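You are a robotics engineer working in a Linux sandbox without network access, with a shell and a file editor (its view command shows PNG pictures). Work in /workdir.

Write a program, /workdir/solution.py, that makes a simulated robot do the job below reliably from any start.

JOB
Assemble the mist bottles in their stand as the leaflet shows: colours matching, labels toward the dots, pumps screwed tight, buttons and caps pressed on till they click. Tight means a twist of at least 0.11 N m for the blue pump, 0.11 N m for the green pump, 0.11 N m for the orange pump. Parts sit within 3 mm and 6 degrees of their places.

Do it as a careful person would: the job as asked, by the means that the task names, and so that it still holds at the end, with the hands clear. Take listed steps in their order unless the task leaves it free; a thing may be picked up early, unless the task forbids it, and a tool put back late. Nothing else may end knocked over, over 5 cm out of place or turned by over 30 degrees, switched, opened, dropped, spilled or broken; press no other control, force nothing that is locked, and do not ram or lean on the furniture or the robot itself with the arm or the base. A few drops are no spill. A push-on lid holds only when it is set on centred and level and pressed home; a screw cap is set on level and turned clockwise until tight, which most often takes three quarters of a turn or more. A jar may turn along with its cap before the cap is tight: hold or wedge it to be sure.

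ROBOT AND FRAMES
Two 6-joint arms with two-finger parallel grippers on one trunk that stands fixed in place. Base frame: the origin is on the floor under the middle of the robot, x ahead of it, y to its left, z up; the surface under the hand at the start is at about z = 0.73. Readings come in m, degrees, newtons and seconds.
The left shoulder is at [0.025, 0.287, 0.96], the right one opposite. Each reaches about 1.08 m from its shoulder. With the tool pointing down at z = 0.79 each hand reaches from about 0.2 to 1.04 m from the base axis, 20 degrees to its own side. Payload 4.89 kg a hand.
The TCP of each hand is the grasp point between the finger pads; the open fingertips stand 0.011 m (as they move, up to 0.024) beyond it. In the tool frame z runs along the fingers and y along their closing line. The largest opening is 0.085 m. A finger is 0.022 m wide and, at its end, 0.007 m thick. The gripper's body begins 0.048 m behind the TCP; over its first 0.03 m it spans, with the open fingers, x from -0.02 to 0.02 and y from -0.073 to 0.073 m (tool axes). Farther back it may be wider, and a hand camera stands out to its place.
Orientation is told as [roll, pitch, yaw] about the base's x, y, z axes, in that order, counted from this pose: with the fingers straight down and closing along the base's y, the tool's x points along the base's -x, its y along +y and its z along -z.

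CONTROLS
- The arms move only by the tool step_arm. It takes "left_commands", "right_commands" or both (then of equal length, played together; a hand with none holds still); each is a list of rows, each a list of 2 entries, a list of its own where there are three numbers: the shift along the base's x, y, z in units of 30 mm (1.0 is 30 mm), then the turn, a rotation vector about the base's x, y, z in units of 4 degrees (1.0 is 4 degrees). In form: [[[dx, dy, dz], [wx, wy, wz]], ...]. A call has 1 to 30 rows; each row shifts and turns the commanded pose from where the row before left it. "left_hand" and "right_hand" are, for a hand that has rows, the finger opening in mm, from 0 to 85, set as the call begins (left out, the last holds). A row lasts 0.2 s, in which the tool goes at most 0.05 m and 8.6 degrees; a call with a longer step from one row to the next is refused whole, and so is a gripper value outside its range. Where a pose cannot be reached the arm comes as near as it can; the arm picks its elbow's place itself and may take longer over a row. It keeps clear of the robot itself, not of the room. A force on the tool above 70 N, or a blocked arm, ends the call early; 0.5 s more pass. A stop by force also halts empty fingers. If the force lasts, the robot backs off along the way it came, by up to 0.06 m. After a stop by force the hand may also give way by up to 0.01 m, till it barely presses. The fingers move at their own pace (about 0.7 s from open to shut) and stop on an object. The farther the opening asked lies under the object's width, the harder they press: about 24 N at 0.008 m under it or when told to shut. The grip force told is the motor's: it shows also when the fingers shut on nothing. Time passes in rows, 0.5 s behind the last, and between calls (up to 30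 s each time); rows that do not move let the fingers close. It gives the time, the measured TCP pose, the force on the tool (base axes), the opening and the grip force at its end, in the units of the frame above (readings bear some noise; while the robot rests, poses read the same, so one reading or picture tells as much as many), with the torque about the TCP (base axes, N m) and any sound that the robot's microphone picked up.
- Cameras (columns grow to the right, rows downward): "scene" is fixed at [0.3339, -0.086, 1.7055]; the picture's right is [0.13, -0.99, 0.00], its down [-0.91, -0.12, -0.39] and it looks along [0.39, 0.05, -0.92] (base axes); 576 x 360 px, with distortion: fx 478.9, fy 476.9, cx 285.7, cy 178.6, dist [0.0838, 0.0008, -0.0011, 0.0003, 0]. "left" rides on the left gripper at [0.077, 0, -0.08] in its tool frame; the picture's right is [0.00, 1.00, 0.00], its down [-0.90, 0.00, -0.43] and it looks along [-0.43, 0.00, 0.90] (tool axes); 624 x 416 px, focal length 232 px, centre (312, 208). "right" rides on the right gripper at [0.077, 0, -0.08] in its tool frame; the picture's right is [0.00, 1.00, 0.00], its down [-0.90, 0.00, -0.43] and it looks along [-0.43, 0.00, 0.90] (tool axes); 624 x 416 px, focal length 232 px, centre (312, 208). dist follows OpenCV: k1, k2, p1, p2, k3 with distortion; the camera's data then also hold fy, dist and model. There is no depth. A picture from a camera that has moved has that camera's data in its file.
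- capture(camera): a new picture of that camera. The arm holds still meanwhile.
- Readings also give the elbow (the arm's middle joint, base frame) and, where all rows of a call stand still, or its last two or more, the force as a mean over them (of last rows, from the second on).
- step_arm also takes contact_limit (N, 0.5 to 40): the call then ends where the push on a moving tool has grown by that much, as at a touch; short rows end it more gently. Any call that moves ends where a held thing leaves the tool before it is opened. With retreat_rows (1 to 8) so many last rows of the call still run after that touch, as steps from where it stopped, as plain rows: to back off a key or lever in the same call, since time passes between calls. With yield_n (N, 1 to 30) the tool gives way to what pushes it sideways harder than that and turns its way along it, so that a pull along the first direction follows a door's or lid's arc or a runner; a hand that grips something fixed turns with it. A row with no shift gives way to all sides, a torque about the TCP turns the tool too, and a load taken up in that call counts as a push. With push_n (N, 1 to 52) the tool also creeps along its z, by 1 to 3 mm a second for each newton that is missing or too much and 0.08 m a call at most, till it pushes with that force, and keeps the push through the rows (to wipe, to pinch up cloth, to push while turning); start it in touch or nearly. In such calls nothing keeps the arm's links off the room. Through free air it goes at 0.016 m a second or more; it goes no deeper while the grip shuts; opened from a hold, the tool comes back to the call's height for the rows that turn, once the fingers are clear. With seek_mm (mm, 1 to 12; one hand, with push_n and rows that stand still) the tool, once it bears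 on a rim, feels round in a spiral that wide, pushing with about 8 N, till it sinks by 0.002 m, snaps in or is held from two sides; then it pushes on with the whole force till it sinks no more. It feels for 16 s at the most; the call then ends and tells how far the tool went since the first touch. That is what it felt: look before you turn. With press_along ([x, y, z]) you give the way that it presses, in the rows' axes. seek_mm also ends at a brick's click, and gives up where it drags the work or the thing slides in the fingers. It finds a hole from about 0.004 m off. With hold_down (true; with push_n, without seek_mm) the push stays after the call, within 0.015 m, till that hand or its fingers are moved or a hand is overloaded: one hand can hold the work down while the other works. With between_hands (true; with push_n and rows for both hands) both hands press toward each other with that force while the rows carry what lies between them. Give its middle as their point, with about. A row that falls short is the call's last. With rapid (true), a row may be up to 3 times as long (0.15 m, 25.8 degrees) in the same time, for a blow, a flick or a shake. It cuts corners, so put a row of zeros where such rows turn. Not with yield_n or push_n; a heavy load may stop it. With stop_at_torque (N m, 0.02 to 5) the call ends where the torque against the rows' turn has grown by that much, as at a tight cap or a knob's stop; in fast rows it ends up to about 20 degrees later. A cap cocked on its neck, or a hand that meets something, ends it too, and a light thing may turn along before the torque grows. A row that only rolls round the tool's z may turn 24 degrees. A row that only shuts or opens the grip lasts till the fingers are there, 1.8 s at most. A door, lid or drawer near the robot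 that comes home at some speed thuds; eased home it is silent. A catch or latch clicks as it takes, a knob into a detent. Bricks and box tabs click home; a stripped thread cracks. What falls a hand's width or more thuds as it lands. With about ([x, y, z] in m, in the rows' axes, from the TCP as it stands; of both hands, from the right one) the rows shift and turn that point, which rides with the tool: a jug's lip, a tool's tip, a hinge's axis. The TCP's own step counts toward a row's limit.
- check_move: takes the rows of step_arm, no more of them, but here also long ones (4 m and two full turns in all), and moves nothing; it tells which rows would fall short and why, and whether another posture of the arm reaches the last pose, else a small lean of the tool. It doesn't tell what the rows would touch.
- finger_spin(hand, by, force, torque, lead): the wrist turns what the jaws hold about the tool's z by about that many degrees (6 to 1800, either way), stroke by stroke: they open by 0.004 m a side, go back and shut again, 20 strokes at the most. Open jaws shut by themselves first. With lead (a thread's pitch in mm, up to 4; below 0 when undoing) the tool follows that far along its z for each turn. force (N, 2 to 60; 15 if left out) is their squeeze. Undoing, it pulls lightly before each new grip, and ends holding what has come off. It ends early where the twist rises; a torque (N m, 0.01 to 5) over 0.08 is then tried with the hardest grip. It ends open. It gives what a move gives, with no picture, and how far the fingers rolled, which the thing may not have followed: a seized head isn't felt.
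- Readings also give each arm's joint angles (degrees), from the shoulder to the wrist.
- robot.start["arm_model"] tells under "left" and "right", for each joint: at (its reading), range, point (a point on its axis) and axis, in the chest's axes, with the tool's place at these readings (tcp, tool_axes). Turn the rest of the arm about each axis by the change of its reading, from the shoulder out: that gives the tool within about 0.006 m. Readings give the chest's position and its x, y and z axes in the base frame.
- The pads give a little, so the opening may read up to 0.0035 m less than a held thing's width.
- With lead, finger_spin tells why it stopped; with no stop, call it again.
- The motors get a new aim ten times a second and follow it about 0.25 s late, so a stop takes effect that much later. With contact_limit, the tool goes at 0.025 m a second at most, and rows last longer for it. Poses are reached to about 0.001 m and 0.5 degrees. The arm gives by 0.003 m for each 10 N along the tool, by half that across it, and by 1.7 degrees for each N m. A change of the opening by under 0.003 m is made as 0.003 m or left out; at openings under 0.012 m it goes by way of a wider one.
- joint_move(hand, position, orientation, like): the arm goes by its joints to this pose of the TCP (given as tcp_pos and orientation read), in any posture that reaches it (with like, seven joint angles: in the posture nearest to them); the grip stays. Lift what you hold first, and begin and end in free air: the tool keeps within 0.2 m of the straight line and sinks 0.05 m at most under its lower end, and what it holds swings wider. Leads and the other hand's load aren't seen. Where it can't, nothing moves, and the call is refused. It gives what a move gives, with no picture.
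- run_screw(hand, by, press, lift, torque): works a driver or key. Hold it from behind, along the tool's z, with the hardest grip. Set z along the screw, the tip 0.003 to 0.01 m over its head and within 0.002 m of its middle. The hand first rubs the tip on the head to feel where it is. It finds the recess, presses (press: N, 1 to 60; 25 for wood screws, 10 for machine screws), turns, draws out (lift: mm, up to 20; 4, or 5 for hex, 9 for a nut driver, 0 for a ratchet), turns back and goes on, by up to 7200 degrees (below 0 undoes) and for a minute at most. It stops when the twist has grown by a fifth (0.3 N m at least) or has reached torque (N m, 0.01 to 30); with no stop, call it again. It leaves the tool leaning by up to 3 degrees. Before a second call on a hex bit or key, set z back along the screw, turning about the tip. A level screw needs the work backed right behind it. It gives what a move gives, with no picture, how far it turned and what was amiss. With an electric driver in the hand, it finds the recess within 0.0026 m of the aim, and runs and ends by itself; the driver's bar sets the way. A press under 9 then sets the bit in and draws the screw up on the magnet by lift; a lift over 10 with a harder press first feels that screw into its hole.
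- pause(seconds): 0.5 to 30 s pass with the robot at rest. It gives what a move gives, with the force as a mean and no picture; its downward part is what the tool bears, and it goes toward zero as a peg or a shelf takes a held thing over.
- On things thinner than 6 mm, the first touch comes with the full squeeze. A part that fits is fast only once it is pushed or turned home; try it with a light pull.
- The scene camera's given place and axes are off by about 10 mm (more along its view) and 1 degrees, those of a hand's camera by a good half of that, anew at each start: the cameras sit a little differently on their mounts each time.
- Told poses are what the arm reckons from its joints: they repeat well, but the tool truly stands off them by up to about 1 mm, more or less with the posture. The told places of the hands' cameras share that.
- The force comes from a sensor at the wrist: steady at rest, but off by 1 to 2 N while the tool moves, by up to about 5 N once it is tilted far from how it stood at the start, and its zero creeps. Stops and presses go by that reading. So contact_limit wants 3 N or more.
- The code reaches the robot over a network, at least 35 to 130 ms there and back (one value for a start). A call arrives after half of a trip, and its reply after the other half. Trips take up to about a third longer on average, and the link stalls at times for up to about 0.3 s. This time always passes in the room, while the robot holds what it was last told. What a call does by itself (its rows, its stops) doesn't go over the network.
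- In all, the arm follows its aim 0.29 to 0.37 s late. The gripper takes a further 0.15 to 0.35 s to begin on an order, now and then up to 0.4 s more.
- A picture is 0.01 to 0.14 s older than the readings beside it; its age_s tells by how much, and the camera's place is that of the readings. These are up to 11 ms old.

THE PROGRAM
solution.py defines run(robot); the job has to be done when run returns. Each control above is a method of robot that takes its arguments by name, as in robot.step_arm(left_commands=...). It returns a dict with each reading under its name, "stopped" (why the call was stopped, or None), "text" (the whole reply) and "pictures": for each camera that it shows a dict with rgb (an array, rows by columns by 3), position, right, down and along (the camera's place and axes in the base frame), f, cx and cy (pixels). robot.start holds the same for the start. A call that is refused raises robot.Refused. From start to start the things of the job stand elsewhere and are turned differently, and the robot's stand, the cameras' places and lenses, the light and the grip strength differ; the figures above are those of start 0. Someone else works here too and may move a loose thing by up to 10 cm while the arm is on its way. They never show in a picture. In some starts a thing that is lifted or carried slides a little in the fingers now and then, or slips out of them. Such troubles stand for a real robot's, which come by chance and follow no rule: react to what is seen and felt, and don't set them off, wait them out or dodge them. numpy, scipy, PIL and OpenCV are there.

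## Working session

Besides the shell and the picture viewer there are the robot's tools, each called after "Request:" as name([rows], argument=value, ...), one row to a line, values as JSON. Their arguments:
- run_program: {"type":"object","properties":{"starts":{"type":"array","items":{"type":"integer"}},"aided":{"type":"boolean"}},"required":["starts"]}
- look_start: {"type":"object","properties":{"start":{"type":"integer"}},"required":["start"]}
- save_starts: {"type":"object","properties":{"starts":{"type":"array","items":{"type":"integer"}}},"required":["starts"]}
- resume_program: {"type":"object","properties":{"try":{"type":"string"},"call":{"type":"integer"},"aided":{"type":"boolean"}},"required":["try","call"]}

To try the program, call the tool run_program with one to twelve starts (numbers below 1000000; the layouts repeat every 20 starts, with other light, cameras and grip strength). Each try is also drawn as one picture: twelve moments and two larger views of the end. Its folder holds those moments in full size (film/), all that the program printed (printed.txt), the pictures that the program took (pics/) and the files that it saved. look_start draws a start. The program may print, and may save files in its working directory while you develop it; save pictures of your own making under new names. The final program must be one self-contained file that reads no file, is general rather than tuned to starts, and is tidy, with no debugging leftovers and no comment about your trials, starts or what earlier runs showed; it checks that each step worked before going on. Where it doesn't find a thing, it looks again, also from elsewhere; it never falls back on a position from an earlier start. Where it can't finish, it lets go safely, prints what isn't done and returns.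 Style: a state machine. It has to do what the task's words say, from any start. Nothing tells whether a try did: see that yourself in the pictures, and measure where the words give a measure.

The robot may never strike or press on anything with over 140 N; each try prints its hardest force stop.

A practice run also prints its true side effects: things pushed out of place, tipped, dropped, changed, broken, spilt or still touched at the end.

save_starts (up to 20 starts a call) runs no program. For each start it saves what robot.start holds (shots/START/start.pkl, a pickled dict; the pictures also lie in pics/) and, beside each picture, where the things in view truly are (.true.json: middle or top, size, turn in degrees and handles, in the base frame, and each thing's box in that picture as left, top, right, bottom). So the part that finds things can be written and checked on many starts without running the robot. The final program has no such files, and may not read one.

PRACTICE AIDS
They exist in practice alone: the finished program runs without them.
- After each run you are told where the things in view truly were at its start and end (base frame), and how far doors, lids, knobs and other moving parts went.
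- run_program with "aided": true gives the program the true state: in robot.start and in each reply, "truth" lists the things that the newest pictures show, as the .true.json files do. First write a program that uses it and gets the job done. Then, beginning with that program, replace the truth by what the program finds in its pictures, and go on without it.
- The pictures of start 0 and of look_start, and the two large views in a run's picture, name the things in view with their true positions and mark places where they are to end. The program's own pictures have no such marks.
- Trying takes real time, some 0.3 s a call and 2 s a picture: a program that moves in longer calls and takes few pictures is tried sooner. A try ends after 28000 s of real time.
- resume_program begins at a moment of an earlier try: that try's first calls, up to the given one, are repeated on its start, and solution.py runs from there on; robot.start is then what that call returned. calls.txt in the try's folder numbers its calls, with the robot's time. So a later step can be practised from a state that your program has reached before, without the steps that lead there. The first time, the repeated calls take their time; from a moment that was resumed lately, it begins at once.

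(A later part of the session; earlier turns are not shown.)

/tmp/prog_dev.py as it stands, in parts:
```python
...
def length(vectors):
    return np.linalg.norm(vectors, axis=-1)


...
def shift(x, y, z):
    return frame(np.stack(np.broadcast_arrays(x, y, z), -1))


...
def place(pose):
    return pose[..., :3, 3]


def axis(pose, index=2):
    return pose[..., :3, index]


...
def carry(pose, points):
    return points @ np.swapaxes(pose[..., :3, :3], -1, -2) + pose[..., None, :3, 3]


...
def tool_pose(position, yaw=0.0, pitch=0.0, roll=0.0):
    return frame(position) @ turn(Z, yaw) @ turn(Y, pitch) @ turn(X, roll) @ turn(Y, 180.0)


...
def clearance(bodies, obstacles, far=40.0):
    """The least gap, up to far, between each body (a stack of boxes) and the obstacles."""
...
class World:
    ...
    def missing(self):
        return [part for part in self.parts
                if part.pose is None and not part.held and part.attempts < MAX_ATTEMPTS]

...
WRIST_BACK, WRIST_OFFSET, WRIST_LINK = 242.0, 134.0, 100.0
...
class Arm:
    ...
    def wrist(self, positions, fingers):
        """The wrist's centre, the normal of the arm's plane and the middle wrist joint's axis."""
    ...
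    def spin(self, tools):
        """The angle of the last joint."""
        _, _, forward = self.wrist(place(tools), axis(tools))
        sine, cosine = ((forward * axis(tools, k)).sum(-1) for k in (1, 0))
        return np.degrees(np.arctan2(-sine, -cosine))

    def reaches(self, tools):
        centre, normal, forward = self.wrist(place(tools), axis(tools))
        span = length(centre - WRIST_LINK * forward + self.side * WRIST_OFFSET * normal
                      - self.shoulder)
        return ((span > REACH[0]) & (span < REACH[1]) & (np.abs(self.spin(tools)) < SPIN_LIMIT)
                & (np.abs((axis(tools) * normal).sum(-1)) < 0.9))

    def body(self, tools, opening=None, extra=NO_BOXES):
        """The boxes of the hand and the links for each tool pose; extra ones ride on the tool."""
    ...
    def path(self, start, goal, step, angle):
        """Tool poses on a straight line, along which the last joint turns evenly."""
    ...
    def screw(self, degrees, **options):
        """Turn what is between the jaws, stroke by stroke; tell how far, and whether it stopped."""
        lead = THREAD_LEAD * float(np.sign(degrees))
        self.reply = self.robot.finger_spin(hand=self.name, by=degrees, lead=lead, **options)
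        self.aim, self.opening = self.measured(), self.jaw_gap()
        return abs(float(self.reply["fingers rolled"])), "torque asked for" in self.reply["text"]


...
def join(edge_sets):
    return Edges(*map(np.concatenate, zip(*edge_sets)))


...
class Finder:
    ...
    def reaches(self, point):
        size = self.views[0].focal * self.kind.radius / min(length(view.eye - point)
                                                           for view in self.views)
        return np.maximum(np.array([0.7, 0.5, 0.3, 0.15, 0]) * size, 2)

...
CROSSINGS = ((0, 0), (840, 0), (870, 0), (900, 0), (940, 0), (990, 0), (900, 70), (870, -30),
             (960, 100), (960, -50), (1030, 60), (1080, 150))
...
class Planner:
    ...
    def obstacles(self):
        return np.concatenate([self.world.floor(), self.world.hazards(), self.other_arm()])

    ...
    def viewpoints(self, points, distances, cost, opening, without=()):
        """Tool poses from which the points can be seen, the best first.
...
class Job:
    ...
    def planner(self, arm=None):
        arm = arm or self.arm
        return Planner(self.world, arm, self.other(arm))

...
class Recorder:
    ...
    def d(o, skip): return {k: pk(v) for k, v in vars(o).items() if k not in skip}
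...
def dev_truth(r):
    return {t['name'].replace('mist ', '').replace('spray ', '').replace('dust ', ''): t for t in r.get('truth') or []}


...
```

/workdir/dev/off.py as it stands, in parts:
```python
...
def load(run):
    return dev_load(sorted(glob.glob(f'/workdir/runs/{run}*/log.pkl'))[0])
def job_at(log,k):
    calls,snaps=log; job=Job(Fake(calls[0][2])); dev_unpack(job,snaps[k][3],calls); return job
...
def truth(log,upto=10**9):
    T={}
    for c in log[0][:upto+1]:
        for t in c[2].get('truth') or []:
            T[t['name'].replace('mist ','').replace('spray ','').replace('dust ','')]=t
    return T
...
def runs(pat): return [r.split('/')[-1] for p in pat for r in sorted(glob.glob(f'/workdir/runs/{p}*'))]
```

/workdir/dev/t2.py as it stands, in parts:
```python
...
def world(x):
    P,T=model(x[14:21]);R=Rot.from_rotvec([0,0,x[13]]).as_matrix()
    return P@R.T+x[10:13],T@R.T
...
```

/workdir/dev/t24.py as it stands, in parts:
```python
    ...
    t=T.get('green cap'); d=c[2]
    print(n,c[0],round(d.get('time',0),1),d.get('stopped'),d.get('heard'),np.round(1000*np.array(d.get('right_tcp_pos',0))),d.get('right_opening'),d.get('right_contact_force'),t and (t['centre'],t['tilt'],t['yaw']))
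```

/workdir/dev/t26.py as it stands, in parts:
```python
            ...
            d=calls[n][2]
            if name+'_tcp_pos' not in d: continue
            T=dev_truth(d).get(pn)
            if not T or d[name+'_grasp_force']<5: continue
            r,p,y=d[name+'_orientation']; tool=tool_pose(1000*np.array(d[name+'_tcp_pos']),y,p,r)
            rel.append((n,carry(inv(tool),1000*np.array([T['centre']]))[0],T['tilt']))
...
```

```bash
cd /workdir/dev; grep -n -B6 -A3 "SETBACK" ../runs/016_start11/notes.txt | sed -n '1,12p' | cut -c1-150; echo ...; grep -B14 -m1 "\[202\] SETBACK" ../runs/016_start11/notes.txt | cut -c1-150
cat > t37.py <<'E'
from off import *
def why(job,goal,opening):
    pl=job.planner();arm=job.arm;start=arm.aim
    print('from',place(start),axis(start),arm.spin(start).round(),'to',place(goal),axis(goal),arm.spin(goal).round(),'start reach',arm.reaches(start),'gap',clearance(arm.body(start[None],opening),pl.obstacles(),15.))
    for level,back in CROSSINGS[:8]:
        stops=[start]
        for end in (start,goal):
            if level>end[2,3]+2 or back: stops.append(shift(-back,0,max(level-end[2,3],0))@end)
        stops.append(goal)
        tools=np.concatenate([start[None]]+[arm.path(a,b,12.,4.) for a,b in zip(stops,stops[1:])])
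        r=arm.reaches(tools);g=clearance(arm.body(tools,opening),pl.obstacles(),15.)
        c,n,f=arm.wrist(place(tools),axis(tools));span=length(c-WRIST_LINK*f+arm.side*WRIST_OFFSET*n-arm.shoulder)
        print(level,back,len(tools),np.nonzero(~r)[0][:3],g.min().round(1),g.argmin(),span.min().round(),np.abs((axis(tools)*n).sum(-1)).max().round(2),np.abs(arm.spin(tools)).max().round())
if __name__=='__main__':
    log=load('016_start11')
    k=[k for k,s in enumerate(log[1]) if s[1]=='LOOK' and s[2]==51][-1]
    job=job_at(log,k);p=job.part;arm=job.arm;print(p.name,place(p.pose),arm.name,len(job.close_views),[q.name for q in job.world.missing()])
    pl=job.planner();vs=pl.viewpoints(carry(p.pose,p.kind.points[::4]),(170,210),lambda w:((np.degrees(np.arcsin(w[:,2]))-48)/25)**2,40.,[p]);print(len(vs))
    if vs: why(job,vs[0],40.)
    k=[k for k,s in enumerate(log[1]) if s[1]=='LOOK' and s[2]==202][0]
    job=job_at(log,k);job.arm=job.arms[1];why(job,tool_pose((400,-450,1030)),job.arm.opening)
E
python t37.py; cat > t38.py <<'E'
from off import *
for run in runs(sys.argv[1:]):
    log=load(run);last=None;out=[]
    for n,c in enumerate(log[0]):
        t=dev_truth(c[2]).get('bottle stand')
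        if t:
            k=np.r_[1000*np.array(t['centre'][:2]),t['yaw']]
            if last is not None and np.abs(k-last).max()>.5:
                st=[s for s in log[1] if s[2]<n][-1]
                out.append('%d %s/%s%s %s'%(n,st[1],c[0][:6],'+hold' if c[1].get('hold_down') else '',(k-last).round().astype(int)))
            last=k
    print(run,'; '.join(out[:9]))
E
python t38.py 016
```

```text
15-    [47] load 0.7 0.72 [-0.31 -0.   -0.48]
16-    [47] stand [-0.09  0.2  -0.12] 0.85
17-    [48] TRUE aim error [0. 0.] z err 1.08 tilt 1 yaw -89.0 -90.0 stand err [-0.33 -0.26 -0.08]
18-    [49] lowered 0.0 [-0.1 -0.3  3.2] False
19-[51] t=129 real=237 cpu=36 CHOOSE orange bottle left
20-[51] t=129 real=237 cpu=36 LOOK green bottle left
21:    [51] SETBACK there is no viewpoint
22-[51] t=129 real=237 cpu=36 RECOVER green bottle left
23-[52] t=131 real=238 cpu=36 CHOOSE green bottle left
24-[52] t=131 real=238 cpu=36 LOOK blue bottle left
--
32-    [66] load 0.7 0.72 [-0.26  0.    0.1 ]
...
    [181] inspect orange button [ 0.58 -0.13  0.48] 0.74
[181] t=500 real=694 cpu=57 CHOOSE orange button right
[181] t=500 real=694 cpu=57 LOOK orange cap right
    [183] look [484.33 -42.66 753.89] 90.0 0.83 1.0
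[183] t=502 real=697 cpu=57 LOOK orange cap right
    [186] look [484.77 -43.33 753.06] 90.0 0.82 2.0
[186] t=511 real=702 cpu=58 PLAN orange cap right
[186] t=511 real=702 cpu=59 PICK orange cap right
    [189] before [-0.08  0.21  0.  ] 0.75 0.75
[194] t=526 real=713 cpu=59 SET_DOWN orange cap right
    [195] load 0.66 0.71 [ 0.2  -0.   -0.55]
    [197] load 0.83 0.84 [-0.12 -0.    0.61]
    [200] set down 3.27
[202] t=539 real=726 cpu=59 LOOK orange cap right
    [202] SETBACK the right arm finds no free way
green bottle [774.63  14.02 759.54] left 0 []
0
from [466.61 227.9  788.84] [ 0.43 -0.75 -0.5 ] 39.0 to [ 400. -450. 1030.] [ 0.  0. -1.] 28.0 start reach True gap [15.]
0 0 62 [] 8.4 3 344.0 0.74 39.0
840 0 65 [4 5] -9.7 5 351.0 0.74 39.0
870 0 67 [4 5 6] -15.0 7 355.0 0.74 39.0
900 0 69 [4 5 6] -15.0 8 358.0 0.74 39.0
940 0 72 [4 5 6] -15.0 7 363.0 0.74 39.0
990 0 75 [4 5 6] -15.0 7 368.0 0.74 39.0
900 70 76 [] 5.9 7 318.0 0.74 39.0
870 -30 71 [2 3 4] -15.0 5 375.0 0.75 41.0
016_start1 110 SCREW/finger [-4 -2 -3]; 113 SCREW/step_a [0 0 1]; 140 SCREW/finger [-1  0 -1]; 167 SCREW/finger [ 0  0 -1]
016_start10 112 SCREW/finger [-2  0 -1]; 133 SCREW/step_a [ 0 -1  0]; 367 FIT/step_a [1 0 0]
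016_start11 110 SCREW/finger [-1  0  0]; 136 SCREW/finger [ 0 -1  0]
016_start12 46 FIT/step_a [0 1 0]; 110 SCREW/finger [ 0 -1  0]
016_start16 115 SCREW/finger [-2 -1 -2]; 118 SCREW/step_a [0 0 1]; 141 SCREW/finger [ 0  0 -1]
016_start18 112 SCREW/finger [-3 -1 -2]; 142 SCREW/finger [-1 -1 -1]
016_start19 157 SCREW/finger [-2 -1 -2]; 160 SCREW/step_a [-1  0  1]; 190 SCREW/step_a [ 0  0 -1]
016_start3 113 SCREW/finger [-3 -1 -2]; 450 SET_DOWN/step_a [ -27 -306  -13]; 480 SET_DOWN/step_a [1 0 0]; 487 RECOVER/step_a [ 0 -1  0]; 514 FINISH/step_a [-29 -82   6]
016_start5 155 SCREW/finger [-1 -1 -1]
016_start6 178 FIT/step_a [-1  0  0]
016_start7 117 SCREW/step_a [-1  0  0]
016_start8 116 SCREW/finger [-3 -1 -2]; 119 SCREW/step_a [-1  0  0]; 146 SCREW/finger [-1 -1 -1]
```

```bash
cd /workdir/dev; cat > t39.py <<'E'
from off import *
for run in runs(sys.argv[1:]):
    log=load(run);calls=log[0]
    for n,c in enumerate(calls):
        if c[0]!='finger_spin': continue
        h=c[1]['hand'];o='left' if h=='right' else 'right';a,b=calls[n-1][2],c[2]
        Ta,Tb=truth(log,n-1),truth(log,n);s=[s for s in log[1] if s[2]<n][-1];pn=s[3]['parts'][s[3]['job']['part'][1]]['name']
        S=1000*np.array(Ta['bottle stand']['centre']);g=lambda d,k:np.array(d[k])
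        print(run[9:],pn[:2],'brace',(1000*g(a,o+'_tcp_pos')-S)[:2].round(),g(a,o+'_orientation').round(),'F',g(a,o+'_contact_force').round(),g(b,o+'_contact_force').round(),'dbr',(1000*(g(b,o+'_tcp_pos')-g(a,o+'_tcp_pos'))).round(),
          'dtcp',(1000*(g(b,h+'_tcp_pos')-g(a,h+'_tcp_pos'))).round(),'dpump',(1000*(np.array(Tb[pn]['centre'])-Ta[pn]['centre'])).round()[:2],'dyaw',Tb['bottle stand']['yaw']-Ta['bottle stand']['yaw'],Tb[pn]['yaw']-Tb[pn.replace('pump','bottle')]['yaw'])
E
python t39.py 016_start1 016_start6 016_start7 016_start8 | cut -c1-200; python - <<'E'
from off import *
log=load('016_start1');print(log[0][110][2]['text'][:1500])
E
```

```text
1 gr brace [-47.  77.] [ -0. -56.   0.] F [ 2.  3. 15.] [ 5.  2. 15.] dbr [ 0. -0.  0.] dtcp [ 0.  1. -3.] dpump [-4. -2.] dyaw -3.0 -34.0
1 or brace [-42.  80.] [ -0. -56.  -2.] F [ 5.  2. 14.] [ 4.  2. 16.] dbr [-0. -0.  0.] dtcp [-0. -1. -5.] dpump [-4. -1.] dyaw -1.0 -29.0
1 bl brace [-50. -60.] [ -0. -56.  -3.] F [ 2.  2. 15.] [ 3.  2. 15.] dbr [0. 0. 0.] dtcp [-2.  0. -4.] dpump [0. 0.] dyaw -1.0 19.0
10 gr brace [-45.  78.] [ -0. -56.  -0.] F [ 0.  2. 17.] [ 0.  1. 15.] dbr [-0. -0.  0.] dtcp [ 1. -1. -4.] dpump [-1. -1.] dyaw -1.0 -27.0
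10 or brace [-45.  64.] [ -0. -56.  -1.] F [ 0.  2. 15.] [ 1.  1. 14.] dbr [ 0. -0.  0.] dtcp [-2.  0. -5.] dpump [0. 0.] dyaw 0.0 -25.0
10 bl brace [-46. -61.] [ -0. -56.  -1.] F [ 1.  2. 13.] [ 1.  2. 15.] dbr [ 0. -0.  0.] dtcp [-1. -1. -4.] dpump [-1.  0.] dyaw 0.0 22.0
11 or brace [-46.  62.] [ -0. -56.  -0.] F [-0.  0. 14.] [-1.  0. 16.] dbr [-0. -0. -0.] dtcp [-2. -0. -6.] dpump [-1. -1.] dyaw 0.0 -38.0
11 bl brace [-46. -62.] [ -0. -56.  -0.] F [-2.  1. 15.] [-1. -0. 15.] dbr [-0. -0.  0.] dtcp [-0. -1. -4.] dpump [1. 0.] dyaw 0.0 17.0
12 gr brace [-48.  77.] [  0. -56.   0.] F [ 2.  2. 15.] [ 1.  1. 14.] dbr [-0. -0.  0.] dtcp [-1.  1. -5.] dpump [-1.  0.] dyaw 0.0 204.0
12 or brace [-47.  61.] [  0. -56.   0.] F [ 1.  2. 13.] [ 1.  2. 16.] dbr [ 0. -0.  0.] dtcp [-0.  0. -4.] dpump [-1.  0.] dyaw 0.0 -27.0
12 bl brace [-48. -63.] [  0. -56.   0.] F [-0. -1. 16.] [ 0. -1. 16.] dbr [0. 0. 0.] dtcp [-0. -1. -4.] dpump [1. 0.] dyaw 0.0 17.0
16 gr brace [-45.  76.] [ -0. -56.   0.] F [-1.  1. 14.] [-2.  0. 16.] dbr [-0. -0.  0.] dtcp [-0. -1. -4.] dpump [-2. -2.] dyaw -2.0 -30.0
16 or brace [-44.  79.] [ -0. -56.  -0.] F [-1.  0. 14.] [-2. -0. 14.] dbr [-0. -0.  0.] dtcp [-2. -0. -4.] dpump [-1.  0.] dyaw -1.0 -27.0
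16 bl brace [-46. -61.] [ -0. -56.  -1.] F [-1.  2. 15.] [-1.  1. 15.] dbr [ 0. -0.  0.] dtcp [-1. -0. -4.] dpump [0. 0.] dyaw 0.0 19.0
18 gr brace [-47.  77.] [  0. -55.   0.] F [-1.  3. 15.] [-1.  2. 15.] dbr [ 0. -0.  0.] dtcp [ 0. -1. -4.] dpump [-3. -1.] dyaw -2.0 -30.0
18 or brace [-44.  78.] [ -0. -56.  -1.] F [ 0.  1. 15.] [-0.  1. 14.] dbr [-0. -0.  0.] dtcp [-1.  0. -3.] dpump [-3. -1.] dyaw -1.0 -26.0
18 bl brace [-49. -59.] [ -0. -56.  -2.] F [ 0.  2. 15.] [ 0.  1. 15.] dbr [ 0. -0.  0.] dtcp [-0. -0. -3.] dpump [1. 0.] dyaw 0.0 15.0
19 gr brace [-47.  78.] [  0. -56.  -0.] F [-0.  0. 14.] [-1.  0. 16.] dbr [ 0. -0.  0.] dtcp [ 1.  1. -4.] dpump [0. 0.] dyaw 0.0 -31.0
19 or brace [-45.  77.] [  0. -55.  -0.] F [-0.  1. 16.] [-1.  1. 16.] dbr [-0. -0.  0.] dtcp [-1.  1. -3.] dpump [-3. -1.] dyaw -2.0 -29.0
19 bl brace [-48. -61.] [  0. -55.  -1.] F [-0.  1. 14.] [-0.  1. 16.] dbr [-0. -0. -0.] dtcp [-0.  0. -5.] dpump [0. 0.] dyaw 0.0 2.0
6 gr brace [-48.  77.] [ -0. -56.   1.] F [-2.  3. 16.] [-3.  2. 15.] dbr [0. 0. 0.] dtcp [ 1.  0. -3.] dpump [1. 0.] dyaw 0.0 -30.0
6 or brace [-46.  62.] [ -0. -56.   1.] F [-2.  4. 16.] [-2.  3. 15.] dbr [ 0. -0.  0.] dtcp [ 1.  0. -5.] dpump [1. 0.] dyaw 0.0 -39.0
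6 bl brace [-45. -62.] [ -0. -56.   0.] F [-1.  3. 15.] [-1.  2. 16.] dbr [ 0. -0. -0.] dtcp [-1. -0. -3.] dpump [0. 0.] dyaw 0.0 19.0
7 gr brace [-47.  77.] [ -0. -56.   0.] F [ 1. -0. 14.] [ 0. -0. 16.] dbr [-0. -0.  0.] dtcp [-0.  0. -4.] dpump [0. 0.] dyaw 0.0 -33.0
7 or brace [-47.  60.] [ -0. -56.   0.] F [-0.  0. 15.] [-0.  0. 15.] dbr [ 0. -0.  0.] dtcp [-1. -0. -5.] dpump [0. 0.] dyaw 0.0 -25.0
7 bl brace [-45. -63.] [ -0. -56.   0.] F [-0.  1. 16.] [ 0.  0. 15.] dbr [ 0. -0.  0.] dtcp [-1.  1. -4.] dpump [0. 0.] dyaw 0.0 15.0
8 gr brace [-46.  77.] [ -0. -56.   0.] F [-1.  2. 14.] [-1.  2. 16.] dbr [ 0. -0.  0.] dtcp [-1. -1. -4.] dpump [-3. -2.] dyaw -2.0 -32.0
8 or brace [-42.  79.] [ -0. -56.  -2.] F [-1.  3. 14.] [-1.  2. 14.] dbr [-0. -0.  0.] dtcp [-0. -1. -4.] dpump [-4.  0.] dyaw -1.0 -30.0
8 bl brace [-50. -60.] [ -0. -56.  -3.] F [-1.  4. 15.] [-1.  2. 15.] dbr [ 0. -0.  0.] dtcp [ 0. -1. -4.] dpump [ 0. -1.] dyaw 0.0 12.0
time: 313.3
left_tcp_pos: [0.5226, 0.077, 0.7996]
left_orientation: [-0.3, -55.7, 0.2]
left_contact_force: [5.0, 1.8, 15.0]
left_mean force: [5.09, 1.65, 14.81]
left_still pressing with: 15
left_torque: [-0.05, -0.01, -0.15]
left_opening: 0.0203
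left_grasp_force: 0.7
left_joint angles: [34.4, 47.1, 0.0, 127.7, 225.3, 117.7, 21.2]
left_elbow: [0.313, 0.238, 1.2489]
right_tcp_pos: [0.5745, 0.0008, 0.8714]
right_orientation: [-0.2, 0.2, 56.9]
right_contact_force: [-0.6, 1.3, -0.1]
right_mean force: [-0.7, 1.15, -0.21]
right_torque: [-0.16, -0.09, 0.0]
right_opening: 0.0384
right_grasp_force: 0.1
right_joint angles: [27.7, 31.3, 0.0, 91.1, 122.2, 90.2, -29.2]
right_elbow: [0.2517, -0.3109, 1.3231]
chest position: [-0.0002, -0.0, 0.9601]
chest axes: [[1.0, 0.0, 0.0003], [0.0, 1.0, 0.0], [-0.0003, 0.0, 1.0]]
fingers rolled: 731.0
strokes: 7
stopped: the twist at the wrist rose to the torque asked for
```

```bash
cd /workdir; ls; ls dev dev/src; wc -l dev/src/*; cat dev/build.py dev/ed.py dev/res.py dev/off.py
```

```text
dev
pics
runs
shots
solution.py
start0
dev:
all.txt
base.py
build.py
ed.py
lg.py
list.py
m.png
m2.png
mont.py
off.py
res.py
sheet.py
sheet_left0.png
sheet_left1.png
sheet_left2.png
sheet_right0.png
sheet_right1.png
sheet_right2.png
sheet_scene0.png
sheet_scene1.png
sheet_scene2.png
src
t1.py
t10.py
t11.py
t12.py
t13.py
t14.py
t15.py
t16.py
t17.py
t18.py
t19.py
t2.py
t20.py
t21.py
t22.py
t23.py
t24.py
t25.py
t26.py
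t27.py
t28.py
t29.py
t3.py
t30.py
t31.py
t32.py
t33.py
t34.py
t35.py
t36.py
t37.py
t38.py
t39.py
t4.py
t5.py
t6.py
tail.py

dev/src:
10_head.py
20_geometry.py
30_things.py
40_arm.py
50_vision.py
60_parts.py
70_planning.py
80_job.py
90_run.py
99_collect.py
99_dev.py
   20 dev/src/10_head.py
  120 dev/src/20_geometry.py
  168 dev/src/30_things.py
  185 dev/src/40_arm.py
  328 dev/src/50_vision.py
  221 dev/src/60_parts.py
  266 dev/src/70_planning.py
  552 dev/src/80_job.py
   10 dev/src/90_run.py
   31 dev/src/99_collect.py
   21 dev/src/99_dev.py
 1922 total
import sys,glob
# build.py final | dev | <experiment file>
mode=sys.argv[1]
src=''.join(open(f).read() for f in sorted(glob.glob('/workdir/dev/src/[1-8]*.py')))
if mode=='final': src+=open('/workdir/dev/src/90_run.py').read()
else: src+=open('/workdir/dev/tail.py').read()+open(f'/workdir/dev/src/99_{mode}.py').read()
open(sys.argv[2] if len(sys.argv)>2 else '/workdir/solution.py','w').write(src)
print(len(src.splitlines()),'lines')
def sub(p,pairs):
    p='/workdir/dev/'+p; s=open(p).read()
    for a,b in pairs:
        assert s.count(a)==1,(p,a,s.count(a))
        s=s.replace(a,b)
    open(p,'w').write(s)
def between(p,a,b):
    s=open('/workdir/dev/'+p).read(); i=s.index(a); return s[i:s.index(b,i)] if b else s[i:]
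# res.py RUN CALL [mode] [STATE]: build solution.py that resumes from the state snapshot at that call
from off import *
import base64,subprocess
log=load(sys.argv[1]);n=int(sys.argv[2]);mode=sys.argv[3] if len(sys.argv)>3 else 'dev'
s=[s for s in log[1] if s[2]==n][-1];snap=s[3];snap['job']['views']=snap['job']['views'][-1:]
pics={v[1]:(None,None,{'pictures':log[0][v[1]][2]['pictures']}) for v in snap['job']['views']+snap['job']['close_views'] if v[1] and v[1]<len(log[0])}
subprocess.run([sys.executable,'build.py',mode])
state=sys.argv[4] if len(sys.argv)>4 else s[1]
open('/workdir/solution.py','a').write('\nDEV["resume"]=%r\n'%base64.b64encode(pickle.dumps((snap,pics,state))))
print(state,n)
# offline access to the program and the logs
import sys,glob,pickle,types,numpy as np,cv2
src=''.join(open(f).read() for f in sorted(glob.glob('/workdir/dev/src/[1-8]*.py')))+open('/workdir/dev/tail.py').read()
open('/tmp/prog_dev.py','w').write(src); sys.path.insert(0,'/tmp'); sys.dont_write_bytecode=True
import prog_dev as P
from prog_dev import *
class Fake:
    Refused=RuntimeError
    def __init__(s,start): s.start=start
def load(run):
    return dev_load(sorted(glob.glob(f'/workdir/runs/{run}*/log.pkl'))[0])
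def job_at(log,k):
    calls,snaps=log; job=Job(Fake(calls[0][2])); dev_unpack(job,snaps[k][3],calls); return job
def picture(log,n):
    p=list(log[0][n][2]['pictures'].values())[0]; return cv2.imdecode(p['rgb'],1)
def truth(log,upto=10**9):
    T={}
    for c in log[0][:upto+1]:
        for t in c[2].get('truth') or []:
            T[t['name'].replace('mist ','').replace('spray ','').replace('dust ','')]=t
    return T
def tile(view,point,size=60,scale=4,draw=(),text='',gamma=1):
    u=view.project(np.array([point]))[0]; M=np.array([[-scale,0,scale*u[0]+size*scale/2],[0,-scale,scale*u[1]+size*scale/2]])
    im=view.rgb[...,::-1] if gamma==1 else np.uint8(255*(view.rgb[...,::-1]/255)**gamma)
    im=cv2.warpAffine(np.ascontiguousarray(im),M,(int(size*scale),)*2,flags=cv2.INTER_CUBIC)
    for pts,col in draw:
        for q in view.project(pts)@M[:,:2].T+M[:,2]: cv2.circle(im,(int(round(q[0])),int(round(q[1]))),1,col,-1)
    cv2.putText(im,text,(3,12),0,.42,(0,255,255),1); return im
def sheet(ims,cols,out='/workdir/dev/m.png'):
    ims=list(ims)
    while len(ims)%cols: ims.append(ims[0]*0)
    cv2.imwrite(out,np.vstack([np.hstack(ims[i:i+cols]) for i in range(0,len(ims),cols)]))
def true_pose(t,kind):
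    return frame(1000*np.array(t['centre']))@turn(Z,float(t['yaw']))@turn(X,-float(t['tilt']))@turn(Z,90.)@shift(0,0,{BOTTLE:-7,PUMP:31.5}.get(kind,0))
def view_at(log,job,n):
    calls=log[0]; arm=[a for a in job.arms if a.name in calls[n][2]['pictures']][0]
    p=dict(calls[n][2]['pictures'][arm.name]); p['rgb']=cv2.imdecode(p['rgb'],1)
    for m in range(n,-1,-1):
        if arm.name+'_opening' in calls[m][2]: arm.reply=calls[m][2]; break
    return View(arm,p,NO_BOXES)
def runs(pat): return [r.split('/')[-1] for p in pat for r in sorted(glob.glob(f'/workdir/runs/{p}*'))]
```

```bash
cd /workdir/dev; cat src/10_head.py src/20_geometry.py src/30_things.py src/40_arm.py
```

```text
"""Assemble three mist bottles in their stand: bottles, then pumps, buttons and caps.

Lengths are in mm and angles in degrees. Poses are 4 x 4 matrices in the base frame. A box is the
4 x 4 matrix that maps the cube from -1 to 1 onto it.
"""
import copy
import enum
import itertools
from collections import namedtuple

import cv2
import numpy as np
from scipy.ndimage import gaussian_filter, uniform_filter1d
from scipy.spatial.transform import Rotation


class Setback(Exception):
    """A step did not work out."""


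# ---------------------------------------------------------------------------------------- geometry

X, Y, Z = np.eye(3)
ORIGIN = np.zeros(3)
CUBE = np.array(list(itertools.product((-1.0, 1.0), repeat=3)))
NO_BOXES = np.zeros((0, 4, 4))
inv = np.linalg.inv


def length(vectors):
    return np.linalg.norm(vectors, axis=-1)


def unit(vectors):
    return vectors / np.maximum(length(vectors), 1e-9)[..., None]


def ramp(value, low, high):
    return np.clip((value - low) / (high - low), 0, 1)


def frame(position, rotation=np.eye(3)):
    position = np.asarray(position, float)
    pose = np.zeros(np.broadcast_shapes(position.shape[:-1], rotation.shape[:-2]) + (4, 4))
    pose[..., :3, :3], pose[..., :3, 3], pose[..., 3, 3] = rotation, position, 1
    return pose


def shift(x, y, z):
    return frame(np.stack(np.broadcast_arrays(x, y, z), -1))


def turn(axis, degrees):
    vectors = np.radians(degrees)[..., None] * axis
    matrices = Rotation.from_rotvec(vectors.reshape(-1, 3)).as_matrix()
    return frame(ORIGIN, matrices.reshape(vectors.shape + (3,)))


def place(pose):
    return pose[..., :3, 3]


def axis(pose, index=2):
    return pose[..., :3, index]


def heading(pose):
    return np.degrees(np.arctan2(pose[..., 1, 0], pose[..., 0, 0]))


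def slant(pose):
    """How far a pose's z axis leans from straight up."""
    return np.degrees(np.arccos(np.clip(pose[..., 2, 2], -1, 1)))


def angle_between(a, b):
    trace = (a[..., :3, :3] * b[..., :3, :3]).sum((-1, -2))
    return np.degrees(np.arccos(np.clip((trace - 1) / 2, -1, 1)))


def carry(pose, points):
    return points @ np.swapaxes(pose[..., :3, :3], -1, -2) + pose[..., None, :3, 3]


def twisted(pose, twist):
    """The pose, shifted by twist[:3] and turned about its own origin by twist[3:]."""
    rotation = Rotation.from_rotvec(twist[3:], degrees=True).as_matrix()
    return frame(place(pose) + twist[:3], rotation @ pose[:3, :3])


def tool_pose(position, yaw=0.0, pitch=0.0, roll=0.0):
    return frame(position) @ turn(Z, yaw) @ turn(Y, pitch) @ turn(X, roll) @ turn(Y, 180.0)


def box(x, y, z):
    """A box from its three ranges; a single number stands for a range from -it to it."""
    low, high = np.array([(-r, r) if np.isscalar(r) else sorted(r) for r in (x, y, z)], float).T
    return frame((low + high) / 2, np.diag((high - low) / 2))


def beam(start, end, across, half_width):
    """Boxes that run from start to end and stand out beyond both by their half width."""
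    along = unit(end - start)
    sides = [across * half_width, np.cross(along, across) * half_width]
    return frame((start + end) / 2, np.stack(sides + [(end - start) / 2 + along * half_width], -1))


def corners(boxes):
    return carry(boxes, CUBE).reshape(-1, 3)


def clearance(bodies, obstacles, far=40.0):
    """The least gap, up to far, between each body (a stack of boxes) and the obstacles."""
    gaps = np.full(len(bodies), far)
    reach_b = np.abs(obstacles[:, :3, :3]).sum(-1)
    for first in range(0, len(bodies), 200):
        chunk = bodies[first:first + 200]
        reach_a = np.abs(chunk[..., :3, :3]).sum(-1)
        apart = np.abs(place(chunk)[:, :, None] - place(obstacles)) - reach_a[:, :, None] - reach_b
        body, piece, other = np.nonzero(apart.max(-1) < far)
        a, b = chunk[body, piece], obstacles[other]
        edges_a, edges_b = (unit(np.swapaxes(m[:, :3, :3], 1, 2)) for m in (a, b))
        crossed = np.cross(edges_a[:, :, None], edges_b[:, None]).reshape(-1, 9, 3)
        normals = np.concatenate([edges_a, edges_b, unit(crossed + 1e-6 * edges_b[:, 2:])], 1)
        gap = np.abs(normals @ (place(a) - place(b))[..., None])[..., 0]
        gap -= np.abs(normals @ a[:, :3, :3]).sum(-1) + np.abs(normals @ b[:, :3, :3]).sum(-1)
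        np.minimum.at(gaps, first + body, gap.max(-1, initial=-far))
    return gaps


def hidden(eyes, points, boxes):
    """Whether a box lies on the line from each eye to its point."""
    inverse = inv(boxes)
    start = np.einsum("bij,...j->...bi", inverse[:, :3, :3], eyes) + place(inverse)
    step = np.einsum("bij,...j->...bi", inverse[:, :3, :3], points - eyes) + 1e-12
    one, two = (-1 - start) / step, (1 - start) / step
    enter, leave = np.minimum(one, two).max(-1), np.maximum(one, two).min(-1)
    return ((enter < leave) & (enter < 0.995) & (leave > 0)).any(-1)


# -------------------------------------------------------------------------------------- the things

COLOURS = ("blue", "green", "orange")
TABLE_Z = 730.0

# The board's frame lies in the middle of its top.
BOARD_HALF = np.array([160.0, 330.0])
BOARD_THICKNESS = 12.0
TABLE = box((-450, 400), 900, (-60, -BOARD_THICKNESS))
BOARD = box(BOARD_HALF[0], BOARD_HALF[1], (-BOARD_THICKNESS, 0))
RACK = shift(85, -225, 0) @ np.array([box(16, 83, (80, 88)),
                                      box(16, (75, 83), (0, 80)), box(16, (-83, -75), (0, 80))])
LEAFLET = np.array([shift(170, 0, -BOARD_THICKNESS) @ turn(Y, 27.0) @ box((0, 60), 212, (0, 302)),
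                    box((400, 500), 900, (-60, 700))])
UNKNOWN_SPACE = box((-380, 200), 520, (0, 124))

# The stand's frame lies in the middle of its top, with the dots toward -x.
STAND_HALF = np.array([38.0, 98.0])
STAND_HEIGHT = 36.0
STAND = box(STAND_HALF[0], STAND_HALF[1], (-STAND_HEIGHT, 0))
SLOTS = (-62.0, 0.0, 62.0)
POCKET_X, POCKET_HALF = 6.0, 18.05
DOT_X, DOT_RADIUS = -25.0, 8.0

LABEL_SPAN = (-8.6, 29.5)     # along a bottle
TIGHT_TORQUE = 0.22
THREAD_LEAD, THREAD_TRAVEL = 3.0, 6.0
CLICK_FORCE = 20.0
MAX_ATTEMPTS = 16


def ring(radius, z, count=24):
    angles = np.arange(count) * 2 * np.pi / count
    return np.c_[radius * np.cos(angles), radius * np.sin(angles), np.full(count, float(z))]


def barrel(radius, bottom, top, chamfer):
    return np.r_[ring(radius, bottom), ring(radius, top - chamfer), ring(radius - chamfer, top)]


def rounded_block(half, rounding, half_length):
    edge = ring(rounding, 0, 12) @ turn(Z, 15.0)[:3, :3]
    edge += np.sign(edge) * (half - rounding)
    return np.r_[edge - half_length * Z, edge + half_length * Z]


class Kind:
    """A kind of part. Its frame lies in the middle of the body that the fingers take, z up as
    assembled and a bottle's label toward -x.

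    pieces: half width, bottom and top of the body and of what is on it
    hulls: corner points of the convex solids that show its colour
    areas: the least and the greatest area of their outline
    seat: height of the frame over the stand's top when assembled
    entry: height over the seat at which the part is clear of what takes it
    grip: the point on the axis that the pads take, and how far the fingertips reach beyond it
    bore: radius of the hole in its lower end
    """

    def __init__(self, name, pieces, hulls, areas, seat, entry, grip, bore=None, square=False):
        self.name, self.hulls, self.areas, self.seat = name, hulls, areas, seat
        self.entry, self.grip, self.bore, self.square = entry, grip, bore, square
        self.radius, _, self.half_length = pieces[0]
        self.boxes = np.array([box(half, half, (low, high)) for half, low, high in pieces])
        self.points = np.concatenate(hulls)


BOTTLE = Kind("bottle", [(17.5, -46, 46), (10, 46, 60)],
              [rounded_block(17.4, 2.5, 46), barrel(9.3, 46, 60, 0.3)], (1225, 4900),
              seat=18.0, entry=28.0, grip=(33.0, 9.5), square=True)
PUMP = Kind("pump", [(12.8, -9, 9), (8.75, 9, 18), (2.5, 18, 26), (1.5, -89, -9)],
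            [barrel(12.7, -9, 9, 0.8), barrel(8.2, 9, 18, 0.8)], (500, 750),
            seat=73.5, entry=94.0, grip=(0.0, 7.0))
BUTTON = Kind("button", [(7, -7, 7)], [barrel(6.9, -7, 7, 0.7)], (154, 250),
              seat=99.0, entry=8.0, grip=(0.0, 4.5), bore=2.7)
CAP = Kind("cap", [(11, -14.5, 14.5)], [barrel(10.9, -14.4, 14.4, 1.1)], (380, 740),
           seat=97.0, entry=24.0, grip=(0.0, 7.0), bore=8.75)
KINDS = (BOTTLE, PUMP, BUTTON, CAP)


class Part:
    def __init__(self, kind, colour):
        self.kind, self.colour = kind, colour
        self.name = f"{colour} {kind.name}"
        self.pose = None          # None while it is held or its place is unknown
        self.last_place = None
        self.held = False
        self.mounted = False      # on its column of the stand
        self.done = False
        self.inspected = False
        self.attempts = 0


class World:
    """What is known of the board, the stand and the parts."""

    def __init__(self):
        self.board = None
        self.stand = None
        self.slots = {}
        self.parts = [Part(kind, colour) for kind in KINDS for colour in COLOURS]

    def missing(self):
        return [part for part in self.parts
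                if part.pose is None and not part.held and part.attempts < MAX_ATTEMPTS]

    def due(self, kind):
        """The parts of a kind that are still to be done and have something to go on."""
        unready = {part.colour for part in self.parts
                   if KINDS.index(part.kind) < KINDS.index(kind) and not part.done}
        return [part for part in self.parts if part.kind is kind and not part.done
                and part.colour not in unready and part.attempts < MAX_ATTEMPTS]

    def seat(self, part):
        rise = THREAD_TRAVEL if part.kind is PUMP and not part.done else 0.0
        return self.stand @ shift(POCKET_X, self.slots[part.colour], part.kind.seat + rise)

    def set_stand(self, pose):
        self.stand = pose
        for part in self.parts:
            if part.mounted:
                part.pose = self.seat(part)

    def floor(self):
        return self.board @ np.array([TABLE, BOARD])

    def fixtures(self):
        stand = NO_BOXES if self.stand is None else self.stand @ STAND[None]
        return np.concatenate([self.board @ RACK, self.board @ LEAFLET, stand])

    def part_boxes(self, without=()):
        return np.concatenate([NO_BOXES] + [part.pose @ part.kind.boxes for part in self.parts
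                                            if part.pose is not None and part not in without])

    def things(self, without=()):
        return np.concatenate([self.fixtures(), self.part_boxes(without)])

    def hazards(self):
        """All that stands on the floor; while a bottle is missing, all the room it might take."""
        unknown = [self.board @ UNKNOWN_SPACE] * any(part.kind is BOTTLE for part in self.missing())
        return np.array([*self.things(), *unknown])

    def column(self, part):
        """The stand and the mounted parts that a part goes on."""
        others = [other for other in self.parts
                  if other is part or other.colour != part.colour or not other.mounted]
        return np.concatenate([self.stand @ STAND[None], self.part_boxes(others)])

    def beneath(self, part):
        """The things that lie straight under a part's middle."""
        things = self.things([part])
        local = carry(inv(things), place(part.pose)[None])[:, 0]
        return things[(np.abs(local[:, :2]) < 1).all(1) & (local[:, 2] > 1)]

    def height(self, points):
        """The height of the board or the table under each point."""
        local = carry(inv(self.board), np.atleast_2d(points))
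        on_board = (np.abs(local[:, :2]) <= BOARD_HALF).all(1)
        return self.board[2, 3] - np.where(on_board, 0.0, BOARD_THICKNESS)

    def same_colour(self, part):
        """Corner points of the other known things in the colour of a part."""
        hulls = [carry(other.pose, hull) for other in self.parts for hull in other.kind.hulls
                 if other is not part and other.colour == part.colour and other.pose is not None]
        dot = self.stand @ shift(DOT_X, self.slots[part.colour], 0)
        return hulls + [carry(dot, ring(DOT_RADIUS, 0))]


# ---------------------------------------------------------------------------------------- the arms

UPPER_ARM, FOREARM = 425.0, 392.0
WRIST_BACK, WRIST_OFFSET, WRIST_LINK = 242.0, 134.0, 100.0
REACH = (260.0, 800.0)
SPIN_LIMIT = 165.0
FULL_OPENING = 85.0
SQUEEZE = 8.0
TOUCH_FORCE = 5.0
CAMERA = shift(77, 0, -80) @ turn(Y, -np.degrees(np.arcsin(0.43))) @ turn(Z, 90.0)
HOUSING = np.array([box(40, 44, (-200, -80)), box((-57, -30), 20, (-122, -79)),
                    box((30, 102), 18, (-125, -77)), box(45, 45, (-300, -142))])


def fingertip(opening):
    """How far the fingertips stand beyond the TCP."""
    return np.sqrt(56.9 ** 2 - (opening / 2 - 5.59) ** 2) - 32.2


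def finger_boxes(opening):
    inner, tip = opening / 2, fingertip(opening)
    boxes = [box(20, 63 + 0.12 * opening, (-100, -46)), box(20, inner + 20, (-62, -28))]
    for side in (-1, 1):
        for half_x, outer, near, far in ((11, 7, 0, 38), (11, 13, 5, 45), (14, 20, 30, 45),
                                         (14, 32, 37, 70)):
            span = side * np.array([inner, inner + outer])
            boxes.append(box(half_x, span, (tip - far, tip - near)))
    return np.array(boxes)


class Arm:
    """One arm with its hand and camera: where it can go, and the commands that take it there."""

    def __init__(self, robot, name):
        self.robot, self.name = robot, name
        self.side = 1 if name == "left" else -1
        self.shoulder = 1000 * np.array(robot.start["chest position"]) + (60, 420 * self.side, 0)
        self.reply = robot.start
        self.offset = np.zeros(3)     # makes the places of its camera agree with the other arm's
        self.bias = np.zeros(3)       # of the told TCP against the one that the pictures imply
        self.aim = self.measured()
        self.opening = FULL_OPENING
        self.mount = np.eye(4)        # the true camera in the frame of the told one
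        self.board_colour = None
        self.load = None              # the part in the hand
        self.hold = None              # its pose in the tool frame
        self.way_out = None           # where to back off to while the hand is among things
        self.clicked = False

    def read(self, name):
        return np.array(self.reply[f"{self.name}_{name}"], float)

    def measured(self):
        roll, pitch, yaw = self.read("orientation")
        return tool_pose(1000 * self.read("tcp_pos") - self.bias, yaw, pitch, roll)

    def jaw_gap(self):
        return 1000 * float(self.read("opening"))

    def wrist(self, positions, fingers):
        """The wrist's centre, the normal of the arm's plane and the middle wrist joint's axis."""
        centre = positions - WRIST_BACK * fingers
        out = centre - self.shoulder
        offset = np.arcsin(np.minimum(WRIST_OFFSET / length(out[..., :2]), 1))
        azimuth = np.arctan2(out[..., 1], out[..., 0]) + self.side * offset
        normal = np.stack([-np.sin(azimuth), np.cos(azimuth), 0 * azimuth], -1)
        return centre, normal, unit(np.cross(fingers, normal))

    def spin(self, tools):
        """The angle of the last joint."""
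        _, _, forward = self.wrist(place(tools), axis(tools))
        sine, cosine = ((forward * axis(tools, k)).sum(-1) for k in (1, 0))
        return np.degrees(np.arctan2(-sine, -cosine))

    def reaches(self, tools):
        centre, normal, forward = self.wrist(place(tools), axis(tools))
        span = length(centre - WRIST_LINK * forward + self.side * WRIST_OFFSET * normal
                      - self.shoulder)
        return ((span > REACH[0]) & (span < REACH[1]) & (np.abs(self.spin(tools)) < SPIN_LIMIT)
                & (np.abs((axis(tools) * normal).sum(-1)) < 0.9))

    def body(self, tools, opening=None, extra=NO_BOXES):
        """The boxes of the hand and the links for each tool pose; extra ones ride on the tool."""
        opening = self.opening if opening is None else opening
        hand = tools[:, None] @ np.concatenate([finger_boxes(opening), HOUSING, extra])
        centre, normal, forward = self.wrist(place(tools), axis(tools))
        outward = self.side * WRIST_OFFSET * normal
        knee = centre - WRIST_LINK * forward
        line = knee + outward - self.shoulder
        span = length(line)[:, None]
        along = np.minimum((span ** 2 + UPPER_ARM ** 2 - FOREARM ** 2) / (2 * span), UPPER_ARM)
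        elbow = (self.shoulder + along * unit(line)
                 + np.sqrt(UPPER_ARM ** 2 - along ** 2) * np.cross(unit(line), normal))
        links = [beam(centre, knee, normal, 50), beam(knee, knee + outward, forward, 50),
                 beam(knee + outward, elbow, normal, 50),
                 beam(self.shoulder - outward, elbow - outward, normal, 62)]
        return np.concatenate([hand, np.stack(links, 1)], 1)

    def load_boxes(self):
        return NO_BOXES if self.load is None else self.hold @ self.load.kind.boxes

    def path(self, start, goal, step, angle):
        """Tool poses on a straight line, along which the last joint turns evenly."""
        spins = self.spin(start), self.spin(goal)
        swing = np.degrees(np.arccos(np.clip(axis(start) @ axis(goal), -1, 1)))
        count = max(length(place(goal) - place(start)) / step,
                    np.hypot(swing, spins[1] - spins[0]) / angle, 1)
        for count in itertools.count(int(np.ceil(count))):
            share = np.linspace(0, 1, count + 1)[:, None]
            positions = place(start) + share * (place(goal) - place(start))
            fingers = unit(axis(start) + share * (axis(goal) - axis(start)))
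            forward = self.wrist(positions, fingers)[2]
            spin = np.radians(spins[0] + share * (spins[1] - spins[0]))
            x = -np.cos(spin) * forward + np.sin(spin) * np.cross(fingers, forward)
            tools = frame(positions, np.stack([x, np.cross(fingers, x), fingers], -1))
            if angle_between(tools[1:], tools[:-1]).max() <= angle or count > 300:
                return tools[1:]

    def step(self, tools, **options):
        """One call that takes the commanded pose through the given ones."""
        before = np.concatenate([self.aim[None], tools[:-1]])
        turns = Rotation.from_matrix((tools @ inv(before))[:, :3, :3]).as_rotvec(degrees=True)
        rows = np.stack([(place(tools) - place(before)) / 30, turns / 4], 1)
        self.reply = self.robot.step_arm(**{f"{self.name}_commands": rows.tolist()}, **options)
        self.aim = tools[-1]
        self.clicked |= any(word in str(self.reply.get("heard")) for word in ("snap", "click"))
        return self.reply["stopped"]

    def move(self, *stops, opening=None, step=45.0, settle=0):
        """Go through the stops in free air."""
        options, tools, last = {}, [], self.aim
        if opening is not None:
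            options[f"{self.name}_hand"] = self.opening = float(opening)
        for stop in stops:
            tools += [last] * bool(tools) + list(self.path(last, stop, step, 8.0))
            last = stop
        tools += [last] * settle
        for first in range(0, len(tools), 30):
            stopped = self.step(np.array(tools[first:first + 30]), **options)
            if stopped:
                self.aim = self.measured()
                raise Setback(f"the {self.name} arm was stopped: {stopped}")
        if length(place(self.measured()) - place(last)) > 12:
            self.aim = self.measured()
            raise Setback(f"the {self.name} arm did not arrive")

    def feel(self, goal, force=TOUCH_FORCE, step=4.0):
        """Go slowly on a straight line until something is touched; tell the way that is left."""
        way = unit(place(goal) - place(self.aim))
        at_rest = self.read("contact_force")
        left = (place(goal) - place(self.aim)) @ way
        while left > 0.3:
            stopped = self.step(self.path(self.aim, goal, step, 2.0)[:30], contact_limit=force)
            before, left = left, (place(goal) - place(self.aim)) @ way
            if stopped:
                left = (place(goal) - place(self.measured())) @ way
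                self.aim = frame(place(goal) - left * way, goal[:3, :3])
                if "as much as was asked" not in stopped:
                    raise Setback(f"the {self.name} arm was stopped: {stopped}")
                if length(self.read("contact_force") - at_rest) > force / 2 or before - left < 1:
                    return left
        return 0.0

    def push(self, force, **options):
        """Press straight down with the given force."""
        self.step(np.array([self.aim] * 5), push_n=force, press_along=[0, 0, -1], **options)
        self.aim = frame(place(self.measured()), self.aim[:3, :3])

    def set_jaws(self, opening):
        self.step(self.aim[None], **{f"{self.name}_hand": float(opening)})
        self.opening = self.jaw_gap()

    def back_off(self):
        if self.way_out is not None:
            way_out, self.way_out = self.way_out, None
            self.move(way_out)

    def screw(self, degrees, **options):
        """Turn what is between the jaws, stroke by stroke; tell how far, and whether it stopped."""
        lead = THREAD_LEAD * float(np.sign(degrees))
        self.reply = self.robot.finger_spin(hand=self.name, by=degrees, lead=lead, **options)
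        self.aim, self.opening = self.measured(), self.jaw_gap()
        return abs(float(self.reply["fingers rolled"])), "torque asked for" in self.reply["text"]
```

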